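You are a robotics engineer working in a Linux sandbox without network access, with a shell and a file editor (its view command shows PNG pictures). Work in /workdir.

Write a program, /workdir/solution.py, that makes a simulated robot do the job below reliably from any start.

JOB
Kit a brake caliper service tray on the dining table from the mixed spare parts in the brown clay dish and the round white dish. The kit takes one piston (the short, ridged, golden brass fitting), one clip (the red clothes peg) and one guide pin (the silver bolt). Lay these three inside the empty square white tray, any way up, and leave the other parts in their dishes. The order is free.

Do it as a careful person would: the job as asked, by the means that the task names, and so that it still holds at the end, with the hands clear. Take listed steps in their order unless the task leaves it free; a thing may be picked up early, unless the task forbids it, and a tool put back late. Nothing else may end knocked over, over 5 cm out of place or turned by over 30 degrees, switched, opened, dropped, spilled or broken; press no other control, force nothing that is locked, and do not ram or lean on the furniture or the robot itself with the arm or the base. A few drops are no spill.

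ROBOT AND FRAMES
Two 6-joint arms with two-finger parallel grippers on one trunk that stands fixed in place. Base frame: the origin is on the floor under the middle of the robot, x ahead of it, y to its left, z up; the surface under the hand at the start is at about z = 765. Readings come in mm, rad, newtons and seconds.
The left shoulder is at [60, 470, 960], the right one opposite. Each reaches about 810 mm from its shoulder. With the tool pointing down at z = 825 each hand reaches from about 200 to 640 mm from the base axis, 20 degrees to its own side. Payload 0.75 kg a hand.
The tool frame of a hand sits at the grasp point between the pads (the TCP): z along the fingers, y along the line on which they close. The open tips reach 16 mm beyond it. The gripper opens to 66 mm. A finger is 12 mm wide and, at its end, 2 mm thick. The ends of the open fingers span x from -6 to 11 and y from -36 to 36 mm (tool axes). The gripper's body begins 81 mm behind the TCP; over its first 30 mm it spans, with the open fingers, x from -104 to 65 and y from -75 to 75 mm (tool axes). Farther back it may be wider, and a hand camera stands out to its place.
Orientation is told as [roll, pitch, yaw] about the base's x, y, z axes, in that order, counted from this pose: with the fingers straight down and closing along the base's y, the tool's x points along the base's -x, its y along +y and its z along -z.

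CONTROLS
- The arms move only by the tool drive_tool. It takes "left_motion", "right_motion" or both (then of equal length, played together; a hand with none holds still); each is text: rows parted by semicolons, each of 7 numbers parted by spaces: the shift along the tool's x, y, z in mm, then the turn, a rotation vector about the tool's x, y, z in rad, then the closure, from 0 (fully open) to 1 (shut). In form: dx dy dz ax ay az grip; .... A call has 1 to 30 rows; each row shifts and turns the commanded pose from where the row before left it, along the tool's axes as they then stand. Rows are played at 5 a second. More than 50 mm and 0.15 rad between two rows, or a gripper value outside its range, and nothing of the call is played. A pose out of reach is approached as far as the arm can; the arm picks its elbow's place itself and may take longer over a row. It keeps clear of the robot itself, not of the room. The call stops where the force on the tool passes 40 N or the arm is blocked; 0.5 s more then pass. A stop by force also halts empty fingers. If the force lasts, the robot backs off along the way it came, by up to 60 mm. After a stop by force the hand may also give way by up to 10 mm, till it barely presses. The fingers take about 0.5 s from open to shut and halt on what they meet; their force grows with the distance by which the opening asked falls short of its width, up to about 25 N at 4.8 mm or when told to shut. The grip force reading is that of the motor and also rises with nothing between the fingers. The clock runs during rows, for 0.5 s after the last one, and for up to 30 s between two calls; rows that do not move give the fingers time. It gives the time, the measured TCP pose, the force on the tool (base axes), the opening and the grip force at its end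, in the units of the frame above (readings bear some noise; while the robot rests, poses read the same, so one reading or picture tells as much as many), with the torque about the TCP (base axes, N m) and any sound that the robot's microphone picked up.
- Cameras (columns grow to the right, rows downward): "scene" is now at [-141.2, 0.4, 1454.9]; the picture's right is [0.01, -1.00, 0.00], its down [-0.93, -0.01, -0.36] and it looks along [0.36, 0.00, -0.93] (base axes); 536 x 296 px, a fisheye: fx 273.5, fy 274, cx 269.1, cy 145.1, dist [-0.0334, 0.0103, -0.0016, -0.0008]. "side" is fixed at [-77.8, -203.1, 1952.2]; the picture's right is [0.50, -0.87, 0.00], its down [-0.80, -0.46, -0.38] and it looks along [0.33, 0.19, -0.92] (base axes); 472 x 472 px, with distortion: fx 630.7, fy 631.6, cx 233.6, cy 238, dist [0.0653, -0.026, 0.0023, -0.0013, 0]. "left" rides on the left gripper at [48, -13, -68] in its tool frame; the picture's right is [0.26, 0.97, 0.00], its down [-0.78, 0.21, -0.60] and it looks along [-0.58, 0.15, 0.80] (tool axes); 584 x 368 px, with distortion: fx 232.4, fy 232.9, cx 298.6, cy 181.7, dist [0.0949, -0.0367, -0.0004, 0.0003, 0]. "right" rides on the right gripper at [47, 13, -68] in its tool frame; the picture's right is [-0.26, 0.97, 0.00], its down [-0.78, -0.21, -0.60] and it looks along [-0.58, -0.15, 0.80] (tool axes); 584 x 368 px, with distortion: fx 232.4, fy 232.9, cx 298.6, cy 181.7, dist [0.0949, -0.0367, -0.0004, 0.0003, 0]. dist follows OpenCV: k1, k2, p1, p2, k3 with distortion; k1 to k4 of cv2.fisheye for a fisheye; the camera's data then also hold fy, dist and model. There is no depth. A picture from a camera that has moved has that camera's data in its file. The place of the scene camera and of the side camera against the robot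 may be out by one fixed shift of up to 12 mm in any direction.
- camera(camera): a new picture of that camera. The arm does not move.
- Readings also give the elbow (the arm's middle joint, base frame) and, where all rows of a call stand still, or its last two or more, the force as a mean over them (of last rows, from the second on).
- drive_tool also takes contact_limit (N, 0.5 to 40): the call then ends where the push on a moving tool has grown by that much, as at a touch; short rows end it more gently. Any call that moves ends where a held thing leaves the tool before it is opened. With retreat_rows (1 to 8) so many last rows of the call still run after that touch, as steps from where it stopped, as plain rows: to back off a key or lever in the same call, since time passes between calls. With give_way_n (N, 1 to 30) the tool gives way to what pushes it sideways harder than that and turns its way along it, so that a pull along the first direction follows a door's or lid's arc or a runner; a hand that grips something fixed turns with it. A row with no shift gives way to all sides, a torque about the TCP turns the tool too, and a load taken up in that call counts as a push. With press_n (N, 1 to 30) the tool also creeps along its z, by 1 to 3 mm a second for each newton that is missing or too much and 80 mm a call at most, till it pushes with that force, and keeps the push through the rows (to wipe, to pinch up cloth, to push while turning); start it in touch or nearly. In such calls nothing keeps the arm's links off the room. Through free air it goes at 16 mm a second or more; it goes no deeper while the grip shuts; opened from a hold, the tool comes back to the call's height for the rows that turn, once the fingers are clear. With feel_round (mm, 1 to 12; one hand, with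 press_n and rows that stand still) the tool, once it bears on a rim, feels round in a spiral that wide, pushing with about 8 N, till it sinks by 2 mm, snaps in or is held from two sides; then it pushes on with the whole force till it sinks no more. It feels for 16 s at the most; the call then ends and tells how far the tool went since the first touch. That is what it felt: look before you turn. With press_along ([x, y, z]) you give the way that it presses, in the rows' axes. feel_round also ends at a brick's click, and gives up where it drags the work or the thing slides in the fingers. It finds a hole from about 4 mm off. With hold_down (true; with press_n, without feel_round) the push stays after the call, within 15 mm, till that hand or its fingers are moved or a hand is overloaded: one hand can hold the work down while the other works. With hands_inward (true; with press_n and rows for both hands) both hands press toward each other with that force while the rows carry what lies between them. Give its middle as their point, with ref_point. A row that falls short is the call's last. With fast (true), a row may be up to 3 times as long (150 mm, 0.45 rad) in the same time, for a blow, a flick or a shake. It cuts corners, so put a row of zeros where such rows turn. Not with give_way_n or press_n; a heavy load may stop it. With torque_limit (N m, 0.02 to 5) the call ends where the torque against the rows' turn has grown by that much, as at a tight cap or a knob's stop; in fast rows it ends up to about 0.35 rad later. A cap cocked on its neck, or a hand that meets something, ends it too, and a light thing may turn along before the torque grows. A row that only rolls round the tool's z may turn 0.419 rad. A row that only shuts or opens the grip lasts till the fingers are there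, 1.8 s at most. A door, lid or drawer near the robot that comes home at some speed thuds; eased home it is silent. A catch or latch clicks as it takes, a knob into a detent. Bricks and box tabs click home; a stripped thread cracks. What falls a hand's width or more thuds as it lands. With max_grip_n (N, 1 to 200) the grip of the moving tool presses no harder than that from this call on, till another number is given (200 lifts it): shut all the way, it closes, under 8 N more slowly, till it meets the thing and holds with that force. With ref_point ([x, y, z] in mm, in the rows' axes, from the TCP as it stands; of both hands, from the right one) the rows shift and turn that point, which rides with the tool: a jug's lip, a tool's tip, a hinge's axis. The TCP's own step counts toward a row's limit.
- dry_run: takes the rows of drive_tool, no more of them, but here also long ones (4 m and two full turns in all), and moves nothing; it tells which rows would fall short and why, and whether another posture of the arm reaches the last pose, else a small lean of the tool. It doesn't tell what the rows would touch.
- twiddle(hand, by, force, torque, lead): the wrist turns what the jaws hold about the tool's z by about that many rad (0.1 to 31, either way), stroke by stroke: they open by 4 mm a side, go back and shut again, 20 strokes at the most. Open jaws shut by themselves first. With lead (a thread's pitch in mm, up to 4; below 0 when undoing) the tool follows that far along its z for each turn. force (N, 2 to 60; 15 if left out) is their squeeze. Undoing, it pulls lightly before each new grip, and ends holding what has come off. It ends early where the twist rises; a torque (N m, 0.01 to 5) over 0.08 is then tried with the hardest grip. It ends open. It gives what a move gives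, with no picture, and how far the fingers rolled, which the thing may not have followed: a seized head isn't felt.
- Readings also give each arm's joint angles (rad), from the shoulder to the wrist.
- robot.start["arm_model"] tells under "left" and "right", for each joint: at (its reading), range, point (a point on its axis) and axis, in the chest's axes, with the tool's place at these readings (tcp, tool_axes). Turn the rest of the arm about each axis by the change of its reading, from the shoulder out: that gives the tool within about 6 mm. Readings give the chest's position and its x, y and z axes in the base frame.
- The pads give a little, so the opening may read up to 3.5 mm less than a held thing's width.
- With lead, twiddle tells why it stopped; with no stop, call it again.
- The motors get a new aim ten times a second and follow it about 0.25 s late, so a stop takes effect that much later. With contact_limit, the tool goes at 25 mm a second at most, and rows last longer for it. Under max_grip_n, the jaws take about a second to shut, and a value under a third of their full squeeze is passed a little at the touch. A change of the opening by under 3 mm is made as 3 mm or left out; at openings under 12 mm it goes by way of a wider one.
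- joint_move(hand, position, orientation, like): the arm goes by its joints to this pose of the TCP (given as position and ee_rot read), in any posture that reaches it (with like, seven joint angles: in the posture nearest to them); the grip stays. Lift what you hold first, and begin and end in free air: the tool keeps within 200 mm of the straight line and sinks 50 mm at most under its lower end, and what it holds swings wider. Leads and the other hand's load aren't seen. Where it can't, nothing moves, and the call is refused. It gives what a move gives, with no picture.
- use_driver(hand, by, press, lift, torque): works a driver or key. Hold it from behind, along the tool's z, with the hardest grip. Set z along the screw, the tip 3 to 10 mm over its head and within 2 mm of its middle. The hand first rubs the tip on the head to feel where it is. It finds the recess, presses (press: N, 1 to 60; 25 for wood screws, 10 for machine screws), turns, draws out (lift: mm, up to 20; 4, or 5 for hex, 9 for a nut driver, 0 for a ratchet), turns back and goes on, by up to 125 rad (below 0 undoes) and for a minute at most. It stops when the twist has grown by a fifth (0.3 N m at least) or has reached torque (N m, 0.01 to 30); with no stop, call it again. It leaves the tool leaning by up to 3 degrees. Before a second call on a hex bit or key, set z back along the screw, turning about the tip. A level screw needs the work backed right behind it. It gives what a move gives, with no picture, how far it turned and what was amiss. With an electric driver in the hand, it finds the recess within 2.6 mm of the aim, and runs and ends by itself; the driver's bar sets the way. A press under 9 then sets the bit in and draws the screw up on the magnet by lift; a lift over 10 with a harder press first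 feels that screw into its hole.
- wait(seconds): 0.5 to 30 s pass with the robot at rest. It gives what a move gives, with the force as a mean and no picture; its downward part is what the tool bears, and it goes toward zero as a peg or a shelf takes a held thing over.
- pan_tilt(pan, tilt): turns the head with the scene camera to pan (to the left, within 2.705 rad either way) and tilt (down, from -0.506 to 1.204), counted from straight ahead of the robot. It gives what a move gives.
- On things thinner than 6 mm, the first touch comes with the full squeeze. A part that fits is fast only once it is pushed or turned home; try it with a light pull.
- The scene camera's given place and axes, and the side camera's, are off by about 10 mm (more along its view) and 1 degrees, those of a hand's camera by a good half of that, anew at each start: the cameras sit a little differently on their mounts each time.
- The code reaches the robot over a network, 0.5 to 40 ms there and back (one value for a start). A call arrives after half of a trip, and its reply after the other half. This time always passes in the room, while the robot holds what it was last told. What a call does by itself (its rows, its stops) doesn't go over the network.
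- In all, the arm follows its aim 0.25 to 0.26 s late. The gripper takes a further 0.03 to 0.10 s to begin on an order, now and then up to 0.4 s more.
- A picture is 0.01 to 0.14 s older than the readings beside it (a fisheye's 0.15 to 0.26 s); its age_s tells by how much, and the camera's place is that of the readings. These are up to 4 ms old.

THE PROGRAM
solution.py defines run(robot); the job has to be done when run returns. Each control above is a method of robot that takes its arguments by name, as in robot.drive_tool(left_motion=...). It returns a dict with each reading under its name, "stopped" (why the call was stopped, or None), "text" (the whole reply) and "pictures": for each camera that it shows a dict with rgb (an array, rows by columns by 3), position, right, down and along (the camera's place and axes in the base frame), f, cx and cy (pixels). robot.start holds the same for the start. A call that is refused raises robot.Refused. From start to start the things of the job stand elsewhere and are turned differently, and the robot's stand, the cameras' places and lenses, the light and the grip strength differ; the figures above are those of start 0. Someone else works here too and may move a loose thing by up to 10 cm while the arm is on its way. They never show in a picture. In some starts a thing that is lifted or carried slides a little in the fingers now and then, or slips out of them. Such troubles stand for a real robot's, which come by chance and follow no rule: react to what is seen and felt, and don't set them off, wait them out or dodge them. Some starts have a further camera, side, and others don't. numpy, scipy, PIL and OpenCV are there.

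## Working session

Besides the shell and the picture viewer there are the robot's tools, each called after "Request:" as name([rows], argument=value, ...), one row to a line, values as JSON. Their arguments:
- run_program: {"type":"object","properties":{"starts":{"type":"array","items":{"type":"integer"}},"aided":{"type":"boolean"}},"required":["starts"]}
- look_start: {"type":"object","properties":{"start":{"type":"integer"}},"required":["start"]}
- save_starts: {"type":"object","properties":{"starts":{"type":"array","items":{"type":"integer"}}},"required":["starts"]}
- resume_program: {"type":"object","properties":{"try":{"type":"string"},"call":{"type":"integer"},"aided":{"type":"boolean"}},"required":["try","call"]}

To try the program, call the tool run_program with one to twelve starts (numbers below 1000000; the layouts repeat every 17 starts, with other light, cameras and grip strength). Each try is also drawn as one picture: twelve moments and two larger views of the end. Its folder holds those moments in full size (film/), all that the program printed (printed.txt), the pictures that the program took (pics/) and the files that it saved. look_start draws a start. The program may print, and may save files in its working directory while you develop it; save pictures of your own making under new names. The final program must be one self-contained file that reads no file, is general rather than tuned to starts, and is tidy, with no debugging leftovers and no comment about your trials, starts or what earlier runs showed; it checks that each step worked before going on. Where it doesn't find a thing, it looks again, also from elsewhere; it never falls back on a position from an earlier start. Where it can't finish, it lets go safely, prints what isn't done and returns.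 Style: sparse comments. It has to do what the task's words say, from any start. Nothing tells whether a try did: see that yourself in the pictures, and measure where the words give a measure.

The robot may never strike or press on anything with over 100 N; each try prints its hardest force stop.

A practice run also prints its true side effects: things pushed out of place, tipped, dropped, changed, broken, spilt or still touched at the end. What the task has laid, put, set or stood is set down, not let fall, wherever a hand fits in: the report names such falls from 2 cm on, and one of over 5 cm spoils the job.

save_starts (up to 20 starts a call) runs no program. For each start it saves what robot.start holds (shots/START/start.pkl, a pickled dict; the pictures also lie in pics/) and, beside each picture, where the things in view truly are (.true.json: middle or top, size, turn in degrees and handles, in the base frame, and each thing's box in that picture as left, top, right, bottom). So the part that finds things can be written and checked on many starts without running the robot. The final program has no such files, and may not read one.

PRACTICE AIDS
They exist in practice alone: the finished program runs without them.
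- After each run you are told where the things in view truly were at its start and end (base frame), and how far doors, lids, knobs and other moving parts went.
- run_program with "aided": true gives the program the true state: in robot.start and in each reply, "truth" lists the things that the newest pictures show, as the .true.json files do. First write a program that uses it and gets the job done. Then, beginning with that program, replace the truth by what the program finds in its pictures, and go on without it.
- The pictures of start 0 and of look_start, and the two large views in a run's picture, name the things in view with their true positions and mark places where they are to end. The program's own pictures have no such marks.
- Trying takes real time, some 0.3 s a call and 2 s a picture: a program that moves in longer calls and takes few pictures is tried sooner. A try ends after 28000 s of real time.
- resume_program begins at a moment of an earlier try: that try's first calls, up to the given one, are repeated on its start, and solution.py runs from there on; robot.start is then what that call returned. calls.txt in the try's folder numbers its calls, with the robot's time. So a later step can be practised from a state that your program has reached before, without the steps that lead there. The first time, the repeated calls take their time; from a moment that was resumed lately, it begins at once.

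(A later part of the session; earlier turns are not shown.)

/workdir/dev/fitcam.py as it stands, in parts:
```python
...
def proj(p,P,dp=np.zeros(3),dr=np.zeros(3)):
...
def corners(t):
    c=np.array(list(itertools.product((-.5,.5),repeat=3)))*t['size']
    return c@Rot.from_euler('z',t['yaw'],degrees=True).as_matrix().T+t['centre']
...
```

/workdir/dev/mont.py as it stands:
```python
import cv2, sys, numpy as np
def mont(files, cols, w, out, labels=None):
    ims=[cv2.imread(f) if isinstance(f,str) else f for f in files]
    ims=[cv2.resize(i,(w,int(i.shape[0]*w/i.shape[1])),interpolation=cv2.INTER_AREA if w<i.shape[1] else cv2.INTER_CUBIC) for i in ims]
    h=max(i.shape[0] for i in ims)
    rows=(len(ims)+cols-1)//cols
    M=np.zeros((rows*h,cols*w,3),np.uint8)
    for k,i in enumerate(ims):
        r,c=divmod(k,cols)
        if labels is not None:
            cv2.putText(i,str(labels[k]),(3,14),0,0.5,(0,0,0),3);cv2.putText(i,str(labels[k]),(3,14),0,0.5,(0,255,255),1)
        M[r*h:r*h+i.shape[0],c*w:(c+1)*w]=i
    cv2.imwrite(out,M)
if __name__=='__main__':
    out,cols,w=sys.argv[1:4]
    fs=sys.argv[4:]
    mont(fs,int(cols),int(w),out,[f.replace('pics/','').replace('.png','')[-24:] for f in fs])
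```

Request:
run_program(starts=[1,7,8], aided=true)

```text
start 1: the program ran to its end; ended at 100 s after 109 calls; force stops 0; side effects: none; picture: runs/003_start1/film.png
truly, at the start (base frame, mm): hose coupling middle [547.0, 250.0, 782.0], turned -90.0 degrees; enamel tray middle [530.0, 62.0, 776.0], turned 92.0 degrees; clothes peg middle [502.0, -150.0, 773.0], turned -90.0 degrees; coach bolt middle [567.0, -150.0, 777.0], turned -90.0 degrees; clay casserole dish middle [572.0, 250.0, 787.0], turned -90.0 degrees; battery cell middle [602.0, 250.0, 778.0], turned -90.0 degrees; clothes peg jaw middle [502.0, -155.0, 781.0], turned to -0.0 degrees (shut 0.0, open 11.0); saucer dish middle [532.0, -150.0, 777.0], turned -90.0 degrees; hex nut middle [535.0, -190.0, 774.0], turned -90.0 degrees; woven tablecloth middle [703.0, 277.0, 717.0], its own corners [[128.0, 974.0, 464.0], [230.0, -577.0, 532.0], [1236.0, -541.0, 530.0], [1203.0, 1015.0, 472.0]], 63% lying open
truly, at the end (base frame, mm): hose coupling middle [580.0, 79.0, 781.0], turned -61.0 degrees; enamel tray middle [530.0, 62.0, 776.0], turned 92.0 degrees; clothes peg middle [504.0, -152.0, 773.0], turned -87.0 degrees; coach bolt middle [531.0, 47.0, 777.0], turned -115.0 degrees; clay casserole dish middle [573.0, 250.0, 787.0], turned -90.0 degrees; clothes peg jaw middle [504.0, -157.0, 781.0], turned to -0.0 degrees (shut 0.0, open 11.0); hex nut middle [538.0, -190.0, 774.0], turned -87.0 degrees
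truly, parts that move: clothes peg jaw turns from 0 (shut) to 11 (open) degrees: -0 at the start, -0 to -0 on the way, -0 at the end
hose coupling tilt 20.0
   STOP 20 descend stopped in row 8 (left hand): the force on the tool changed by as much as was asked; the commanded pose now lies on the row's line, as far along as th
  at [ -0.3   0.9 -17.2] z 802.7 err [ 2.3 -2.   0.7]
  width 21.1 21.1
   STOP 30 hose coupling held over stopped in row 1 (left hand): the force on the tool changed by as much as was asked; the commanded pose now lies on the row's line, as far along as th
  set [ 5.2  1.9 29.9] 21.1
  now [580.0, 79.0, 781.0] -61.0 0
coach bolt tilt 36.0
   MOVED 45 descend clothes peg [502.0, -150.0, 773.0] -90.0 -> [505.0, -151.0, 773.0] -87.0
   MOVED 45 descend coach bolt [567.0, -150.0, 777.0] -90.0 -> [570.0, -148.0, 777.0] -87.0
   MOVED 45 descend saucer dish [532.0, -150.0, 777.0] -90.0 -> [535.0, -150.0, 777.0] -87.0
   MOVED 45 descend hex nut [535.0, -190.0, 774.0] -90.0 -> [540.0, -189.0, 774.0] -87.0
   STOP 46 descend stopped in row 9 (right hand): the force on the tool changed by as much as was asked; the commanded pose now lies on the row's line, as far along as t
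  at [ 0.8  0.6 -8. ] z 790.3 err [-3.8 -3.4 -2.4]
  width 12.9 12.9
   STOP 56 coach bolt held over stopped in row 2 (right hand): the force on the tool changed by as much as was asked; the commanded pose now lies on the row's line, as far along as t
  set [-0.4 -2.9 20.2] 12.9
  now [531.0, 47.0, 777.0] -115.0 0
clothes peg tilt 24.000000000000004
   STOP 67 descend stopped in row 2 (right hand): the force on the tool changed by as much as was asked; the commanded pose now lies on the row's line, as far along as t
  at [ -7.5  -0.9 -56.1] z 839.5 err [0.3 5.6 2.5]
  width 0.0 0.0
  now [504.0, -152.0, 773.0] -87.0 0
clothes peg tilt 24.000000000000004
   STOP 82 descend stopped in row 5 (right hand): the force on the tool changed by as much as was asked; the commanded pose now lies on the row's line, as far along as t
  at [ -7.7  -1.8 -47.4] z 831.6 err [1.5 8.3 3.7]
  width 0.0 0.0
  now [504.0, -152.0, 773.0] -87.0 0
clothes peg tilt 24.000000000000004
   STOP 97 descend stopped in row 3 (right hand): the force on the tool changed by as much as was asked; the commanded pose now lies on the row's line, as far along as t
  at [ -8.3  -2.  -50.3] z 834.5 err [2.4 8.1 3.5]
  width 0.0 0.0
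  now [504.0, -152.0, 773.0] -87.0 0

start 7: the program ran to its end; ended at 105 s after 109 calls; force stops 0; side effects: none; picture: runs/003_start7/film.png
truly, at the start (base frame, mm): hose coupling middle [385.0, 127.0, 782.0], turned -90.0 degrees; enamel tray middle [370.0, -73.0, 776.0], turned -90.0 degrees; clothes peg middle [340.0, -273.0, 773.0], turned -90.0 degrees; coach bolt middle [405.0, -273.0, 777.0], turned -90.0 degrees; clay casserole dish middle [410.0, 127.0, 787.0], turned -90.0 degrees; battery cell middle [440.0, 127.0, 778.0], turned -90.0 degrees; clothes peg jaw middle [340.0, -278.0, 781.0], turned to -0.0 degrees (shut 0.0, open 11.0); saucer dish middle [370.0, -273.0, 777.0], turned -90.0 degrees; hex nut middle [373.0, -313.0, 774.0], turned -90.0 degrees; basil plant middle [592.0, -226.0, 943.0], turned -82.0 degrees; plant saucer middle [595.0, -228.0, 774.0], turned -82.0 degrees
truly, at the end (base frame, mm): hose coupling middle [385.0, 127.0, 782.0], turned -90.0 degrees; enamel tray middle [370.0, -73.0, 776.0], turned -90.0 degrees; clothes peg middle [341.0, -91.0, 773.0], turned -89.0 degrees; coach bolt middle [376.0, -91.0, 777.0], turned -89.0 degrees; hex nut middle [379.0, -313.0, 774.0], turned -89.0 degrees; saucer dish middle [378.0, -273.0, 777.0], turned -89.0 degrees; basil plant middle [592.0, -227.0, 943.0], turned -82.0 degrees; clothes peg jaw middle [341.0, -96.0, 781.0], turned to -0.0 degrees (shut 0.0, open 11.0); clay casserole dish middle [410.0, 127.0, 787.0], turned -90.0 degrees; battery cell middle [440.0, 127.0, 778.0], turned -90.0 degrees; plant saucer middle [595.0, -229.0, 774.0], turned -82.0 degrees
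truly, parts that move: clothes peg jaw turns from 0 (shut) to 11 (open) degrees: -0 at the start, -0 to -0 on the way, -0 at the end
hose coupling tilt 16.0
   STOP 20 descend stopped in row 3 (left hand): the force on the tool changed by as much as was asked; the commanded pose now lies on the row's line, as far along as th
  at [ -1.   -0.7 -37.9] z 823.4 err [ 2.4 -3.7  1.1]
  width 0.0 0.0
  now [385.0, 127.0, 782.0] -90.0 0
hose coupling tilt 16.0
   STOP 35 descend stopped in row 7 (left hand): the force on the tool changed by as much as was asked; the commanded pose now lies on the row's line, as far along as th
  at [ -1.4   1.4 -25.3] z 811.4 err [ 3.1 -2.4  0.7]
  width 0.0 0.0
  now [385.0, 127.0, 782.0] -90.0 0
hose coupling tilt 16.0
   STOP 50 descend stopped in row 5 (left hand): the force on the tool changed by as much as was asked; the commanded pose now lies on the row's line, as far along as th
  at [ -1.1  -0.2 -32.3] z 818.0 err [ 2.1 -3.5  1. ]
  width 0.0 0.0
  now [385.0, 127.0, 782.0] -90.0 0
coach bolt tilt 0.0
   STOP 70 descend stopped in row 12 (right hand): the force on the tool changed by as much as was asked; the commanded pose now lies on the row's line, as far along as 
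  at [-1.7 -2.8 -5.4] z 791.4 err [2.6 1.4 0. ]
  width 12.9 12.9
   STOP 80 coach bolt held over stopped in row 7 (right hand): the force on the tool changed by as much as was asked; the commanded pose now lies on the row's line, as far along as t
  set [6.3 1.9 5. ] 12.9
  now [376.0, -91.0, 777.0] -89.0 0
clothes peg tilt 0.0
   STOP 91 descend stopped in row 13 (right hand): the force on the tool changed by as much as was asked; the commanded pose now lies on the row's line, as far along as 
  at [-5.4 -9.7 -1. ] z 787.0 err [7.7 4.8 0. ]
   MOVED 92 clothes peg held close saucer dish [371.0, -273.0, 777.0] -90.0 -> [378.0, -273.0, 777.0] -90.0
   MOVED 92 clothes peg held close hex nut [374.0, -313.0, 774.0] -90.0 -> [379.0, -313.0, 774.0] -89.0
  width 10.4 10.4
   STOP 101 clothes peg held over stopped in row 8 (right hand): the force on the tool changed by as much as was asked; the commanded pose now lies on the row's line, as far along as t
  set [13.3  7.   1. ] 10.4
  now [341.0, -91.0, 773.0] -89.0 0

start 8: the program ran to its end; ended at 89 s after 85 calls; force stops 0; side effects: none; picture: runs/003_start8/film.png
truly, at the start (base frame, mm): hose coupling middle [385.0, 389.0, 782.0], turned -90.0 degrees; enamel tray middle [370.0, 189.0, 776.0], turned -90.0 degrees; clothes peg middle [340.0, -11.0, 773.0], turned -90.0 degrees; coach bolt middle [405.0, -11.0, 777.0], turned -90.0 degrees; clothes peg jaw middle [340.0, -16.0, 781.0], turned to -0.0 degrees (shut 0.0, open 11.0); saucer dish middle [370.0, -11.0, 777.0], turned -90.0 degrees; hex nut middle [373.0, -51.0, 774.0], turned -90.0 degrees; clay casserole dish middle [410.0, 389.0, 787.0], turned -90.0 degrees; battery cell middle [440.0, 389.0, 778.0], turned -90.0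 degrees; basil plant middle [592.0, 37.0, 943.0], turned -82.0 degrees; plant saucer middle [595.0, 35.0, 774.0], turned -82.0 degrees; woven tablecloth middle [703.0, 277.0, 717.0], its own corners [[128.0, 974.0, 464.0], [230.0, -577.0, 532.0], [1236.0, -541.0, 530.0], [1203.0, 1015.0, 472.0]], 63% lying open
truly, at the end (base frame, mm): hose coupling middle [415.0, 209.0, 781.0], turned -91.0 degrees; enamel tray middle [370.0, 189.0, 776.0], turned -90.0 degrees; clothes peg middle [316.0, 169.0, 776.0], turned -119.0 degrees; coach bolt middle [371.0, 171.0, 777.0], turned -116.0 degrees; clay casserole dish middle [417.0, 390.0, 787.0], turned -90.0 degrees; battery cell middle [446.0, 390.0, 778.0], turned -91.0 degrees; clothes peg jaw middle [307.0, 168.0, 776.0], turned to -0.0 degrees (shut 0.0, open 11.0)
truly, parts that move: clothes peg jaw turns from 0 (shut) to 11 (open) degrees: -0 at the start, -0 to -0 on the way, -0 at the end
hand): the force on the tool changed by as much as was asked; the commanded pose now lies on the row's line, as far along as t
  at [-0.5  6.3 -0.2] z 787.2 err [4.4 0.1 0. ]
   MOVED 21 hose coupling held close clay casserole dish [410.0, 389.0, 787.0] -90.0 -> [419.0, 389.0, 787.0] -91.0
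   MOVED 21 hose coupling held close battery cell [440.0, 389.0, 778.0] -90.0 -> [449.0, 389.0, 778.0] -91.0
   MOVED 22 hose coupling held close battery cell [449.0, 389.0, 778.0] -91.0 -> [446.0, 390.0, 778.0] -91.0
  width 21.1 21.1
   STOP 30 hose coupling held over stopped in row 4 (left hand): the force on the tool changed by as much as was asked; the commanded pose now lies on the row's line, as far along as th
  set [ 7.3  0.7 11.3] 21.1
  now [415.0, 209.0, 781.0] -91.0 0
coach bolt tilt 40.0
   MOVED 45 descend clothes peg [340.0, -11.0, 773.0] -90.0 -> [341.0, -8.0, 773.0] -90.0
   STOP 46 descend stopped in row 10 (right hand): the force on the tool changed by as much as was asked; the commanded pose now lies on the row's line, as far along as 
  at [-2.5 -2.3 -7.7] z 791.4 err [1.4 0.7 0.6]
   MOVED 47 coach bolt held close clothes peg [341.0, -8.0, 773.0] -90.0 -> [350.0, -9.0, 773.0] -90.0
   MOVED 47 coach bolt held close saucer dish [371.0, -9.0, 777.0] -90.0 -> [380.0, -8.0, 777.0] -90.0
   MOVED 47 coach bolt held close hex nut [374.0, -49.0, 774.0] -90.0 -> [382.0, -48.0, 774.0] -90.0
  width 13.0 13.0
   STOP 56 coach bolt held over stopped in row 3 (right hand): the force on the tool changed by as much as was asked; the commanded pose now lies on the row's line, as far along as t
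  set [ 3.8 -5.2 13.4] 12.7
  now [371.0, 171.0, 777.0] -116.0 0
clothes peg tilt 32.0
   STOP 67 descend stopped in row 15 (right hand): the force on the tool changed by as much as was asked; the commanded pose now lies on the row's line, as far along as 
  at [-10.3  -4.8   0.1] z 790.0 err [2.8 5.  3.1]
   MOVED 68 clothes peg held close saucer dish [380.0, -8.0, 777.0] -90.0 -> [386.0, -7.0, 777.0] -89.0
   MOVED 68 clothes peg held close hex nut [382.0, -48.0, 774.0] -91.0 -> [390.0, -48.0, 774.0] -90.0
   MOVED 69 clothes peg held close saucer dish [386.0, -7.0, 777.0] -89.0 -> [384.0, -9.0, 777.0] -89.0
  width 10.2 10.2
   STOP 77 clothes peg held over stopped in row 3 (right hand): the force on the tool changed by as much as was asked; the commanded pose now lies on the row's line, as far along as t
  set [ 8.   5.1 26.3] 10.2
  now [316.0, 169.0, 776.0] -119.0 90
```

```bash
cd /workdir && cat > dev/show.py <<'EOF'
import pickle,sys,re,cv2
sys.path.insert(0,'/workdir/dev')
from mont import mont
out,cols,w,pat=sys.argv[1:5]
ims=[];lab=[]
for d in sys.argv[5:]:
    st,LOG=pickle.load(open(d+'/log.pkl','rb'))
    for i,e in enumerate(LOG):
        for c,p in e['reply'].get('pictures',{}).items():
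            l=f"{c} {e['tag']}"
            if re.search(pat,l):
                ims.append(p['rgb'][...,::-1].copy());lab.append(f"{d.split('start')[-1]} {i} {l}")
print(len(ims))
mont(ims,int(cols),int(w),out,lab)
EOF
python3 dev/show.py dev/m.png 5 380 '^(left|right)|scene scene' runs/003_start7; python3 dev/show.py dev/m2.png 5 380 '^(left|right)|scene scene' runs/003_start8
```

```text
39
28
```

View /workdir/dev/m.png

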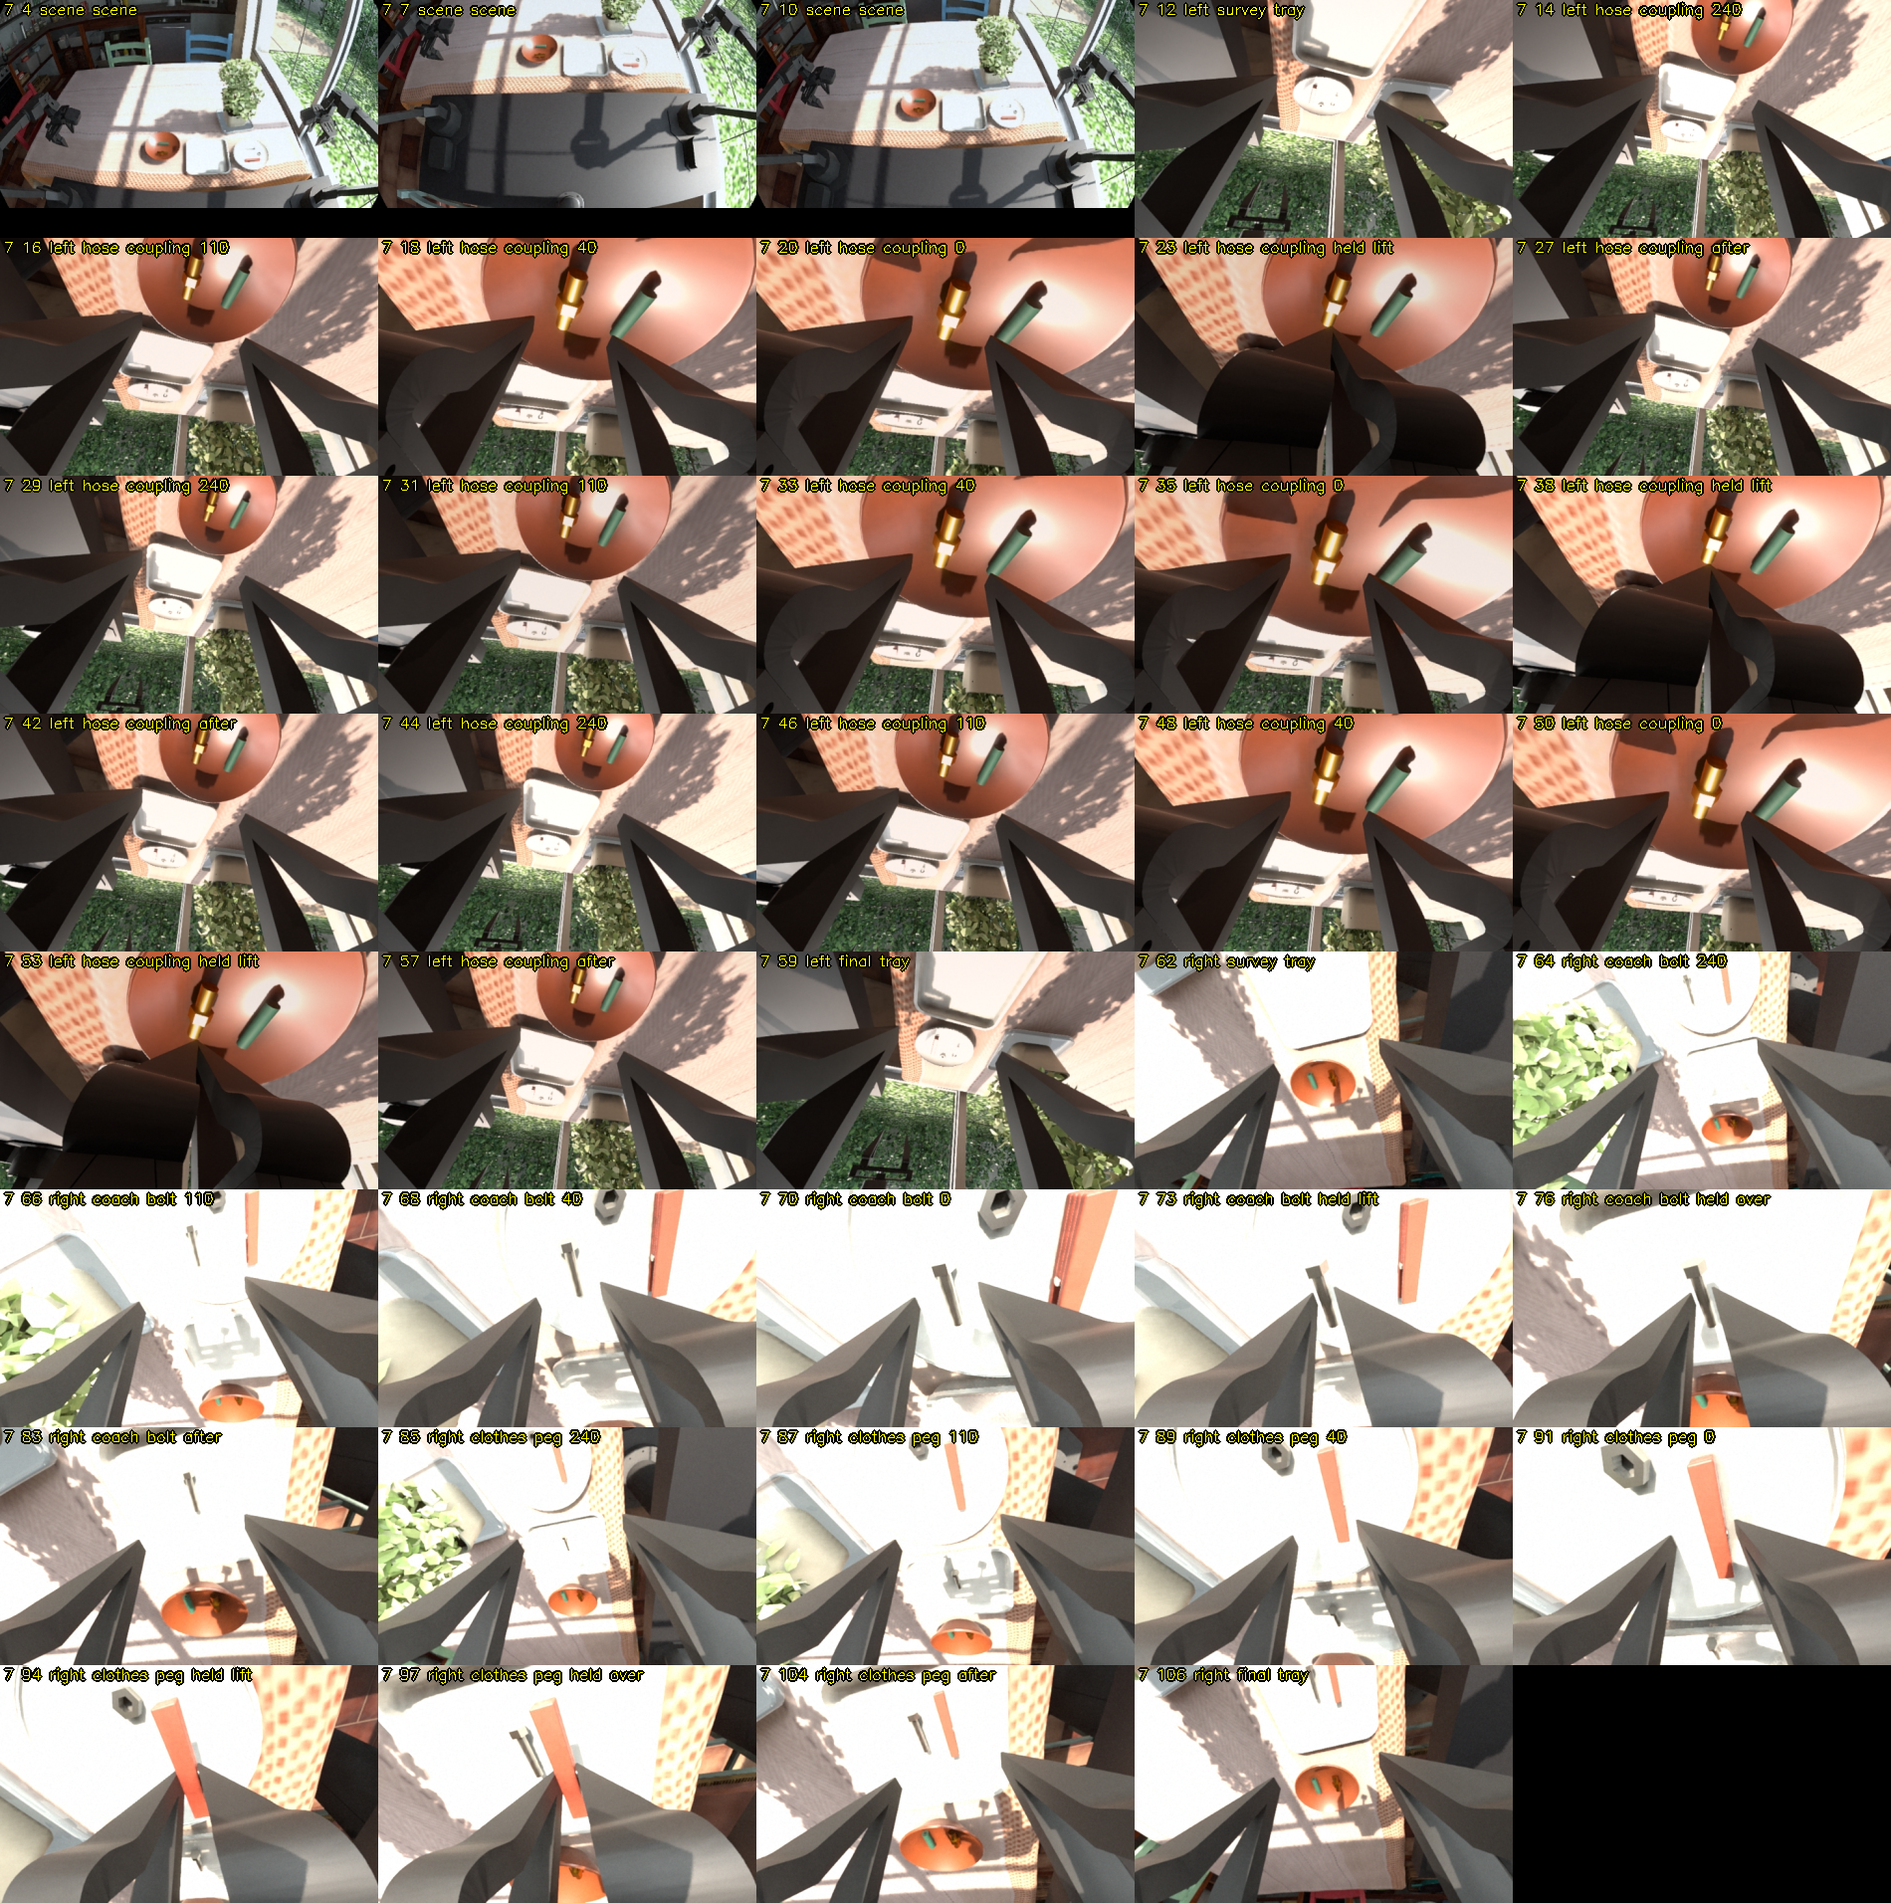

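View /workdir/dev/m2.png

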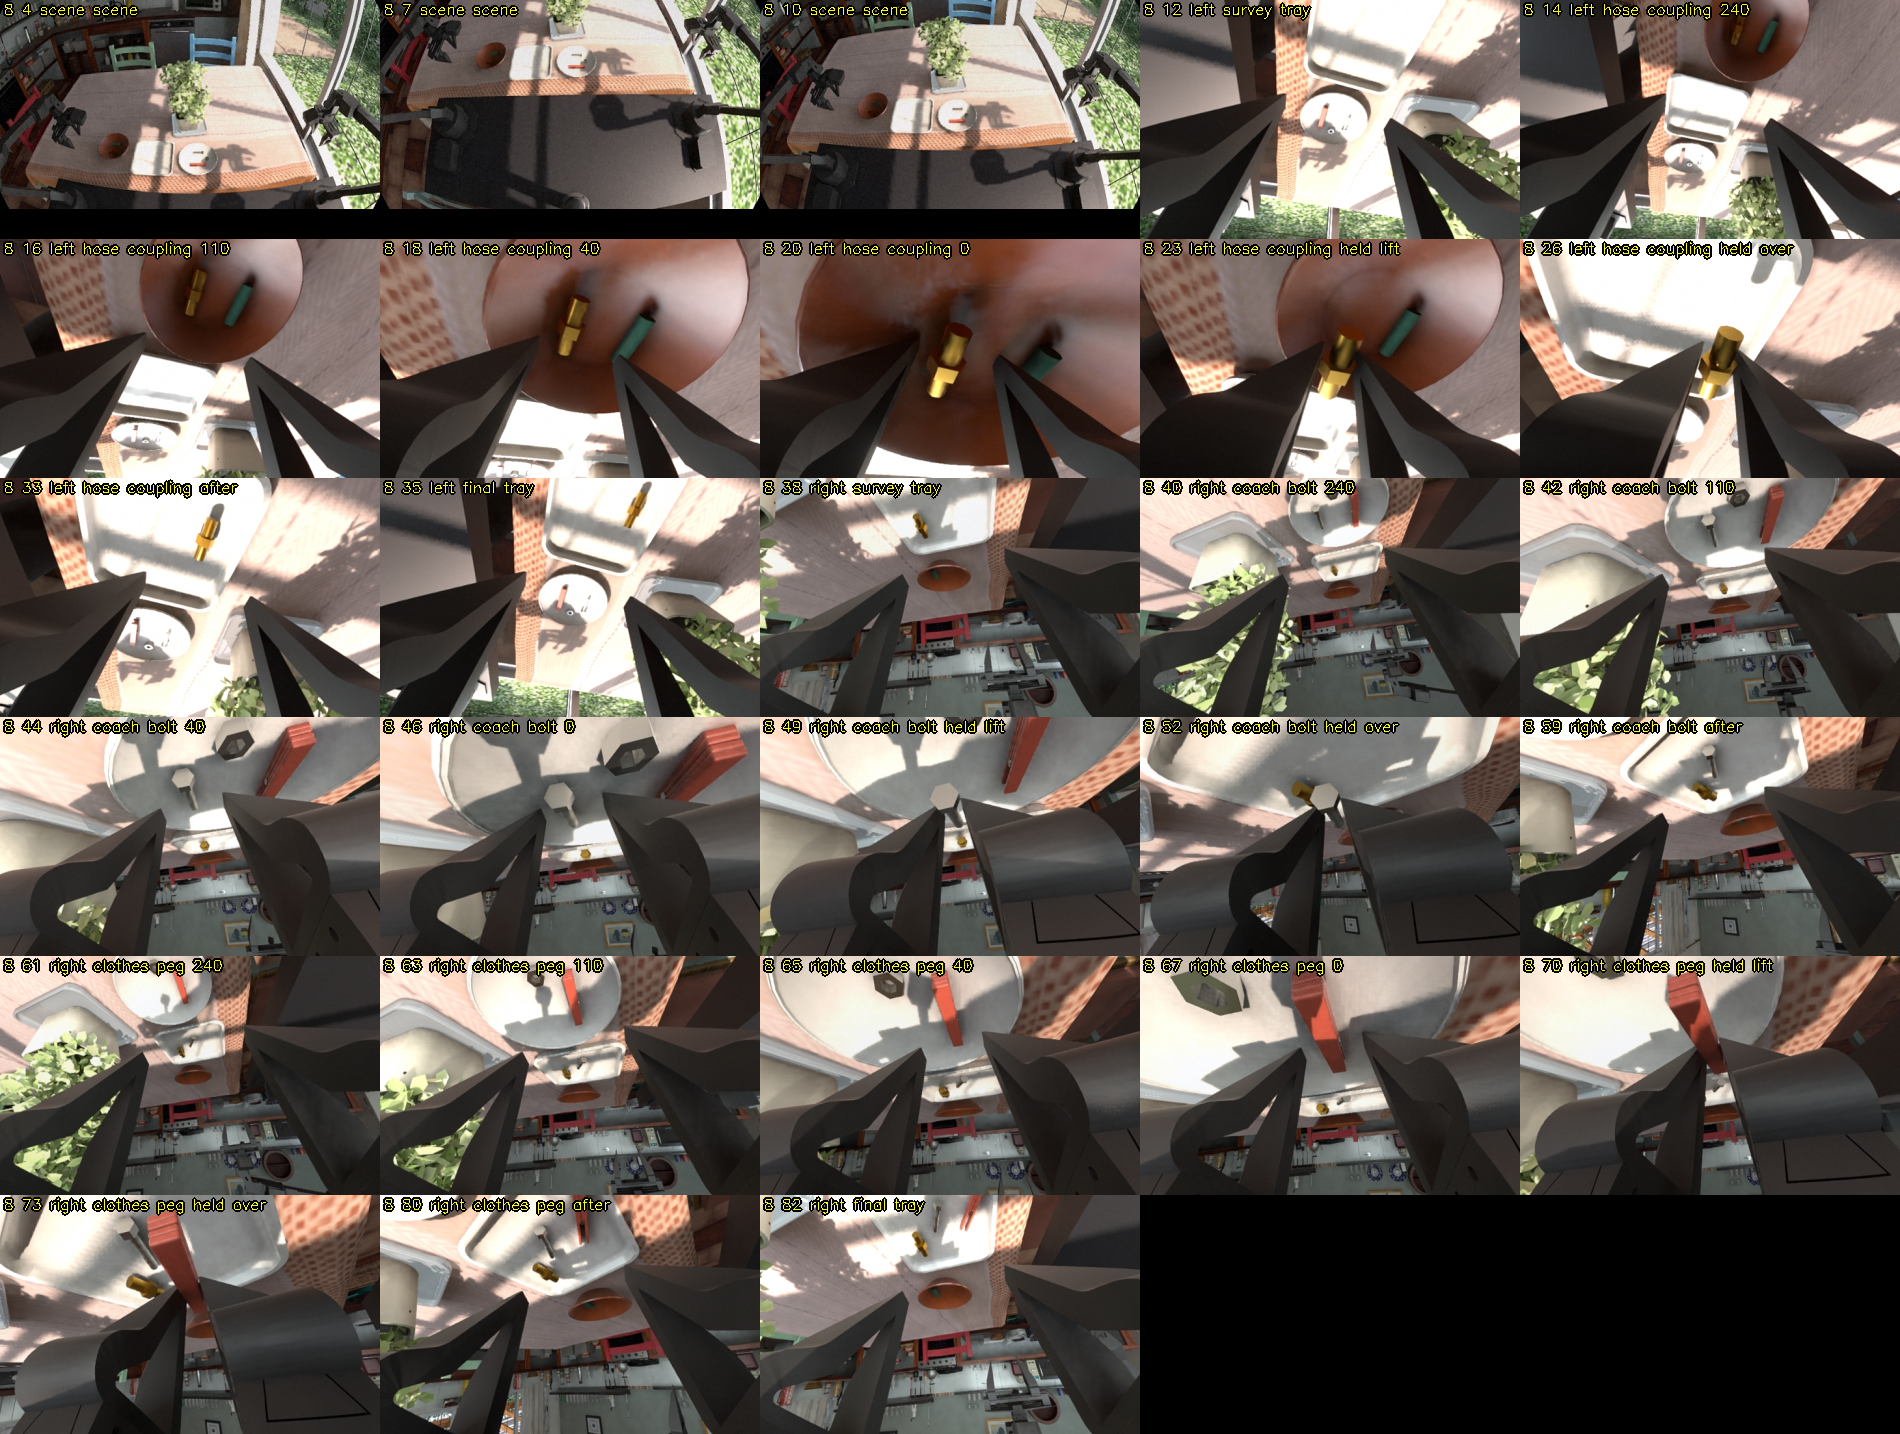

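```bash
cd /workdir && cat > dev/errs.py <<'EOF'
import pickle,sys,numpy as np
sys.path.insert(0,'/workdir/dev')
from fitcam import *
np.set_printoptions(suppress=True,linewidth=200)
for d in sys.argv[1:]:
    st,LOG=pickle.load(open(d+'/log.pkl','rb'))
    for i,e in enumerate(LOG):
        for c,p in e['reply'].get('pictures',{}).items():
            if c=='scene' and e['tag']!='scene': continue
            if 'held' in e['tag']: continue
            out=[]
            for t in e['reply']['truth']:
                if 'box' in t and t['name'] in('hose coupling','coach bolt','hex nut','battery cell'):
                    uv=proj(p,corners(t));b=np.r_[uv.min(0),uv.max(0)]
                    def res(x):
                        uv=proj(p,corners(t)+[*x,0]);return np.r_[uv.min(0),uv.max(0)]-t['box']
                    o=least_squares(res,[0.1,0.1])
                    out.append(f"{t['name'][-4:]} {np.round(o.x,0)}({np.abs(o.fun).max():.0f})")
            print(i,c,e['tag'],int(p['position'][2]-775),*out)
EOF
python3 dev/errs.py runs/003_start7 | head -40; python3 - <<'EOF'
import pickle
st,LOG=pickle.load(open('/workdir/runs/003_start7/log.pkl','rb'))
print(LOG[16]['reply']['truth']); print(LOG[16]['reply']['text'])
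EOF
```

```text
4 scene scene 723
7 scene scene 683
10 scene scene 703
12 left survey tray 287
14 left hose coupling 240 293
16 left hose coupling 110 178
18 left hose coupling 40 107
20 left hose coupling 0 100
27 left hose coupling after 242
29 left hose coupling 240 294
31 left hose coupling 110 181
33 left hose coupling 40 109
35 left hose coupling 0 87
42 left hose coupling after 241
44 left hose coupling 240 294
46 left hose coupling 110 181
48 left hose coupling 40 110
50 left hose coupling 0 94
57 left hose coupling after 242
59 left final tray 288
62 right survey tray 308
64 right coach bolt 240 312
66 right coach bolt 110 193
68 right coach bolt 40 120
70 right coach bolt 0 84
83 right coach bolt after 189
85 right clothes peg 240 313
87 right clothes peg 110 191
89 right clothes peg 40 119
91 right clothes peg 0 78
104 right clothes peg after 187
106 right final tray 313
[{'name': 'hose coupling', 'centre': [385.0, 127.0, 782.0], 'size': [48.0, 22.0, 22.0], 'yaw': -90.0, 'tilt': 0, 'foot_top_z': [771.0, 793.0]}, {'name': 'enamel tray', 'centre': [370.0, -73.0, 776.0], 'size': [180.0, 180.0, 20.0], 'yaw': -90.0, 'tilt': 0, 'foot_top_z': [766.0, 786.0]}, {'name': 'clothes peg', 'centre': [340.0, -273.0, 773.0], 'size': [72.0, 11.0, 6.0], 'yaw': -90.0, 'tilt': 0, 'foot_top_z': [770.0, 776.0]}, {'name': 'coach bolt', 'centre': [405.0, -273.0, 777.0], 'size': [46.0, 14.0, 14.0], 'yaw': -90.0, 'tilt': 0, 'foot_top_z': [770.0, 784.0]}, {'name': 'clay casserole dish', 'centre': [410.0, 127.0, 787.0], 'size': [160.0, 160.0, 43.0], 'yaw': -90.0, 'tilt': 0, 'foot_top_z': [766.0, 809.0]}, {'name': 'battery cell', 'centre': [440.0, 127.0, 778.0], 'size': [50.0, 14.0, 14.0], 'yaw': -90.0, 'tilt': 0, 'foot_top_z': [771.0, 785.0]}, {'name': 'hex nut', 'centre': [373.0, -313.0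, 774.0], 'size': [18.0, 18.0, 8.0], 'yaw': -90.0, 'tilt': 0, 'foot_top_z': [770.0, 778.0]}, {'name': 'clothes peg jaw', 'centre': [340.0, -278.0, 781.0], 'moves': 'turns', 'axis': [-1.0, 0.0, 0.0], 'pivot': [340.0, -270.0, 777.0], 'now': -0.0, 'shut_open': [0.0, 11.0]}, {'name': 'saucer dish', 'centre': [370.0, -273.0, 777.0], 'size': [170.0, 170.0, 22.0], 'yaw': -90.0, 'tilt': 0, 'foot_top_z': [766.0, 787.0]}, {'name': 'woven tablecloth', 'centre': [703.0, 277.0, 717.0], 'corners': [[1243.0, -547.0, 721.0], [1193.0, 1027.0, 490.0], [143.0, 999.0, 504.0], [228.0, -579.0, 586.0]], 'top_z': 775.0, 'own_corners': [[128.0, 974.0, 464.0], [230.0, -577.0, 532.0], [1236.0, -541.0, 530.0], [1203.0, 1015.0, 472.0]], 'lies_open': 0.63}, {'name': 'basil plant', 'centre': [592.0, -226.0, 943.0], 'size': [207.0, 204.0, 346.0], 'yaw': -82.0, 'tilt': 0, 'foot_top_z': [770.0, 1116.0]}]
taken
```

```bash
cd /workdir && cat > dev/tops.py <<'EOF'
import pickle,sys,re,cv2,numpy as np
sys.path.insert(0,'/workdir/dev')
from mont import mont
from fitcam import proj,corners
def top(p,c,half,res,z):
    g=np.arange(-half,half+res/2,res)
    X,Y=np.meshgrid(c[0]-g,c[1]-g,indexing='ij')
    uv=proj(p,np.stack([X,Y,np.full_like(X,z)],-1)).astype(np.float32)
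    return cv2.remap(p['rgb'],uv[...,0],uv[...,1],cv2.INTER_LINEAR)[...,::-1].copy()
if __name__=='__main__':
  out,cols,w,pat=sys.argv[1:5]
  ims=[];lab=[]
  for d in sys.argv[5:]:
    st,LOG=pickle.load(open(d+'/log.pkl','rb'))
    for i,e in enumerate(LOG):
        for c,p in e['reply'].get('pictures',{}).items():
            l=f"{c} {e['tag']}"
            if not re.search(pat,l): continue
            n=[k for k in ('hose coupling','coach bolt','clothes peg') if k in l and 'held' not in l]
            n=n[0] if n else 'enamel tray'
            t=e['truth'][n];half=150 if n=='enamel tray' else 75;res=half/150
            z=786 if n=='enamel tray' else t['foot_top_z'][0]+10
            im=top(p,t['centre'],half,res,z)
            q=(np.array(t['centre'])-corners(t))[[0,2,6,4]][:,1::-1]/res+150
            cv2.polylines(im,[q.astype(np.int32)],True,(255,0,0),1)
            ims.append(im);lab.append(f"{d.split('start')[-1]} {i} {c} h{int(p['position'][2]-775)}")
  print(len(ims))
  mont(ims,int(cols),int(w),out,lab)
EOF
python3 dev/tops.py dev/m.png 8 235 '240|110| 40|tray|scene end' runs/003_start8 runs/003_start7 runs/003_start1
```

```text
54
```

View /workdir/dev/m.png

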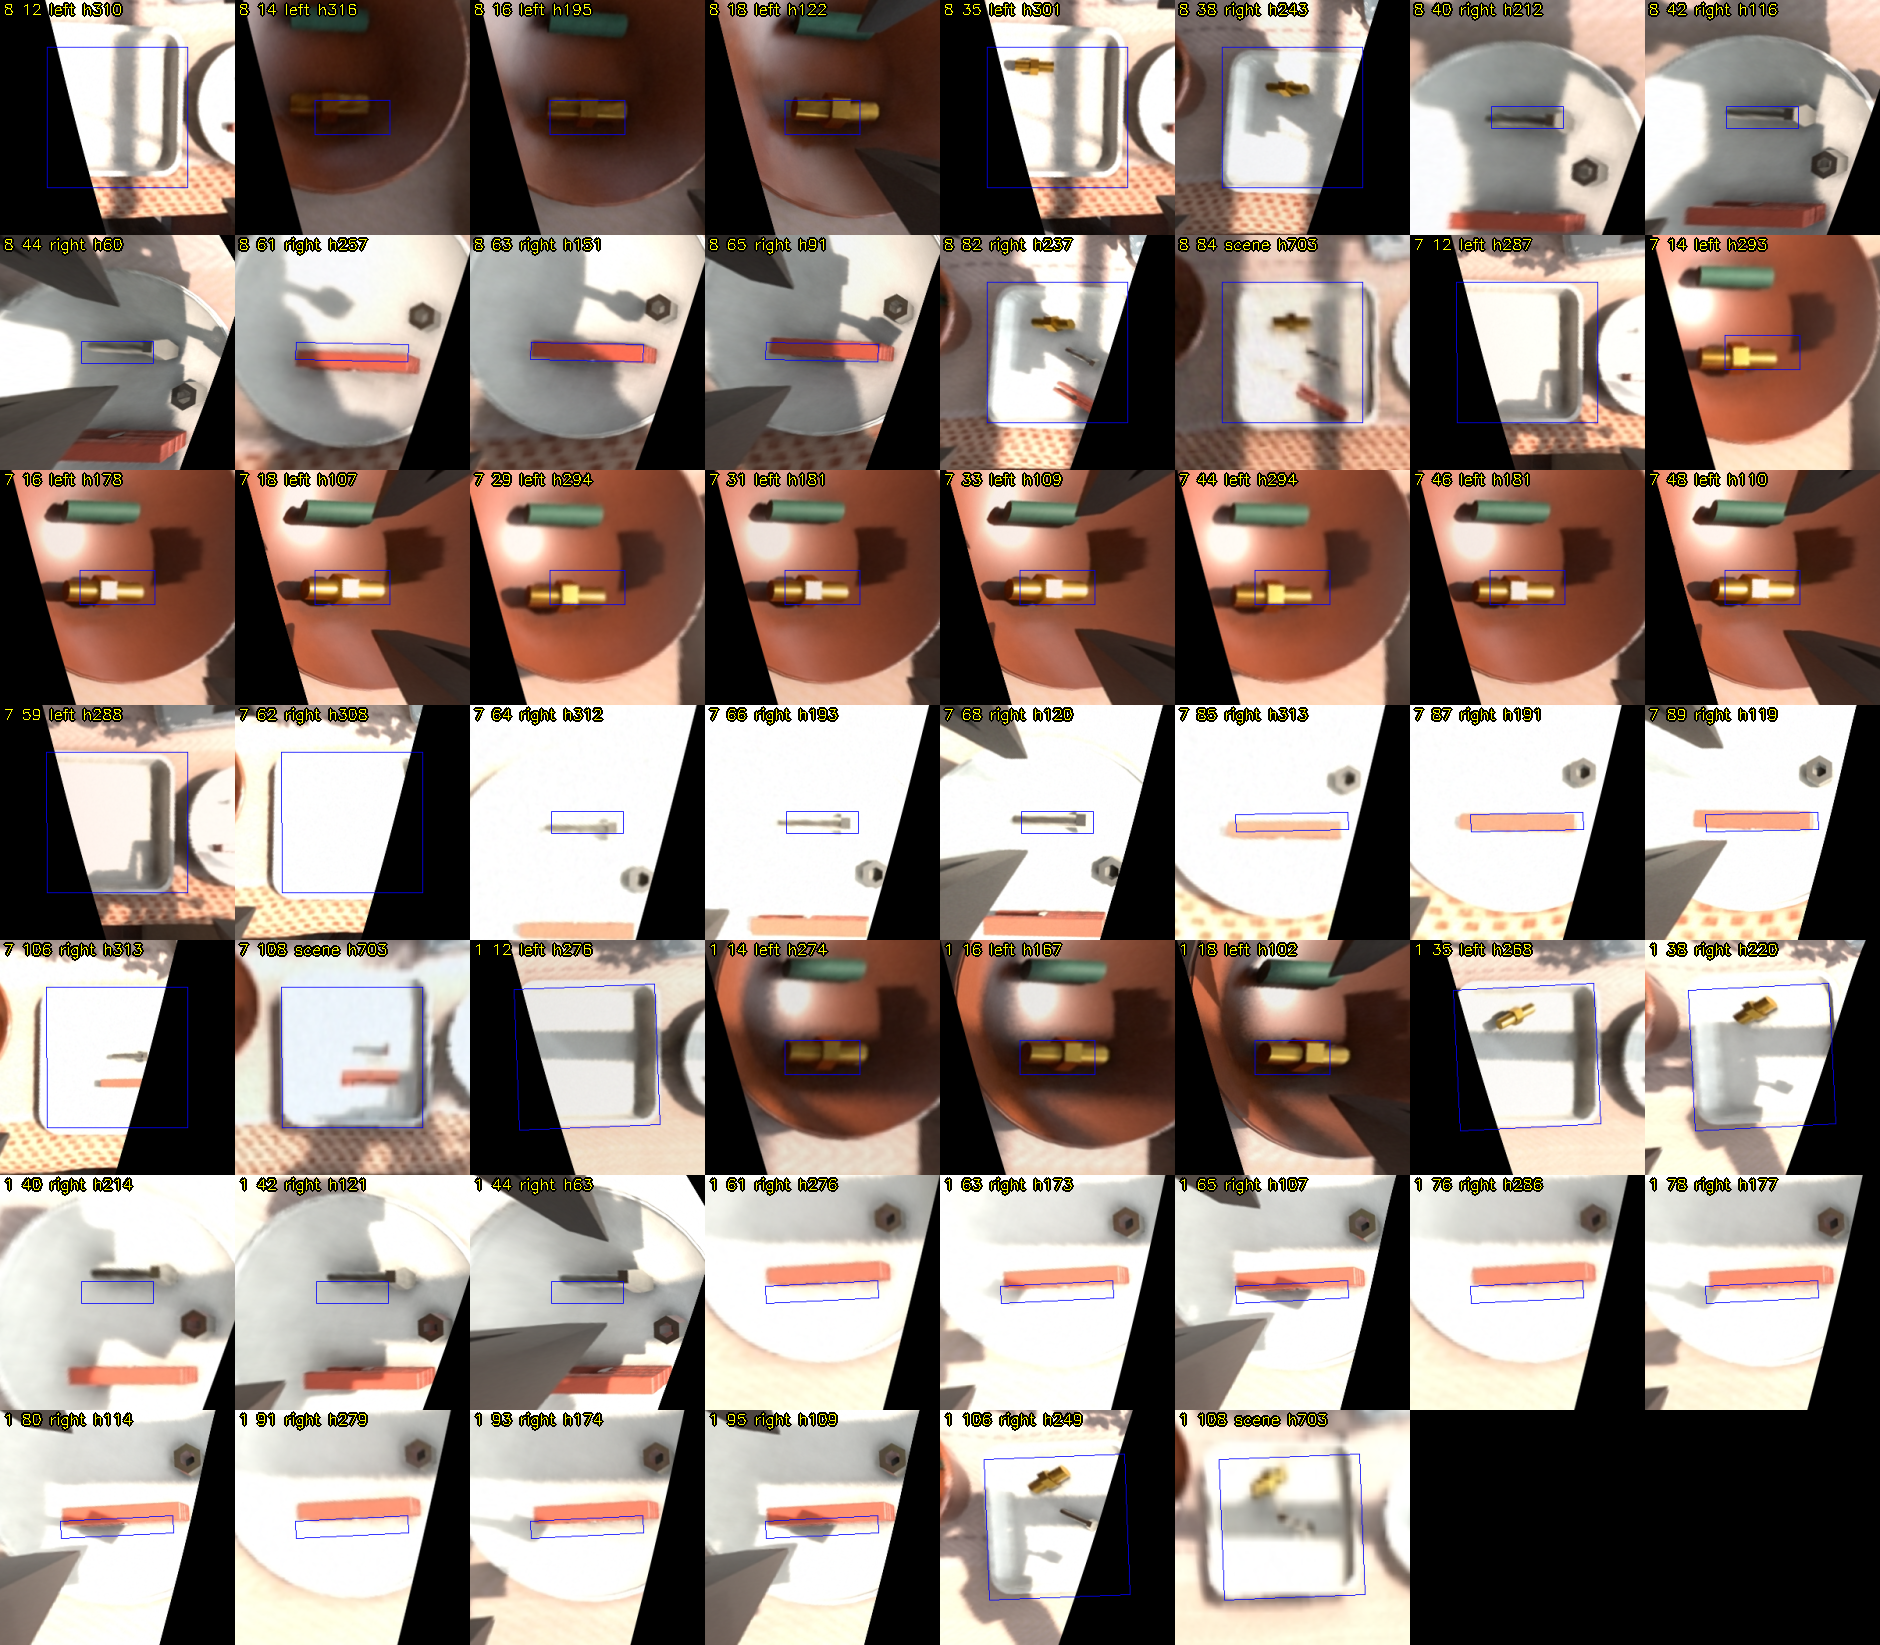

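```bash
cd /workdir && python3 - <<'EOF'
import pickle,numpy as np,cv2,sys
sys.path.insert(0,'/workdir/dev')
from fitcam import *
from mont import mont
DOWN=np.diag([-1.,1,-1]);ims=[]
for s in (0,3,9):
    st=pickle.load(open(f'/workdir/shots/{s}/start.pkl','rb'))
    for h in ('left','right'):
        R=Rot.from_euler('xyz',st[h+'_ee_rot']).as_matrix()@DOWN;p=st['pictures'][h]
        im=(255*(p['rgb'][...,::-1]/255.)**.6).astype(np.uint8)
        im=cv2.resize(im[80:270,150:450],None,fx=3,fy=3,interpolation=cv2.INTER_CUBIC)
        for x in (-6,6):
            for y in (-33,33):
                u=(proj(p,R@[x,y,16]+st[h+'_position'])-[150,80]+.5)*3
                cv2.circle(im,tuple(u.astype(int)),3,(0,0,255),-1)
        ims.append(im)
mont(ims,2,900,'dev/m.png')
EOF
```

```text
(no output)
```

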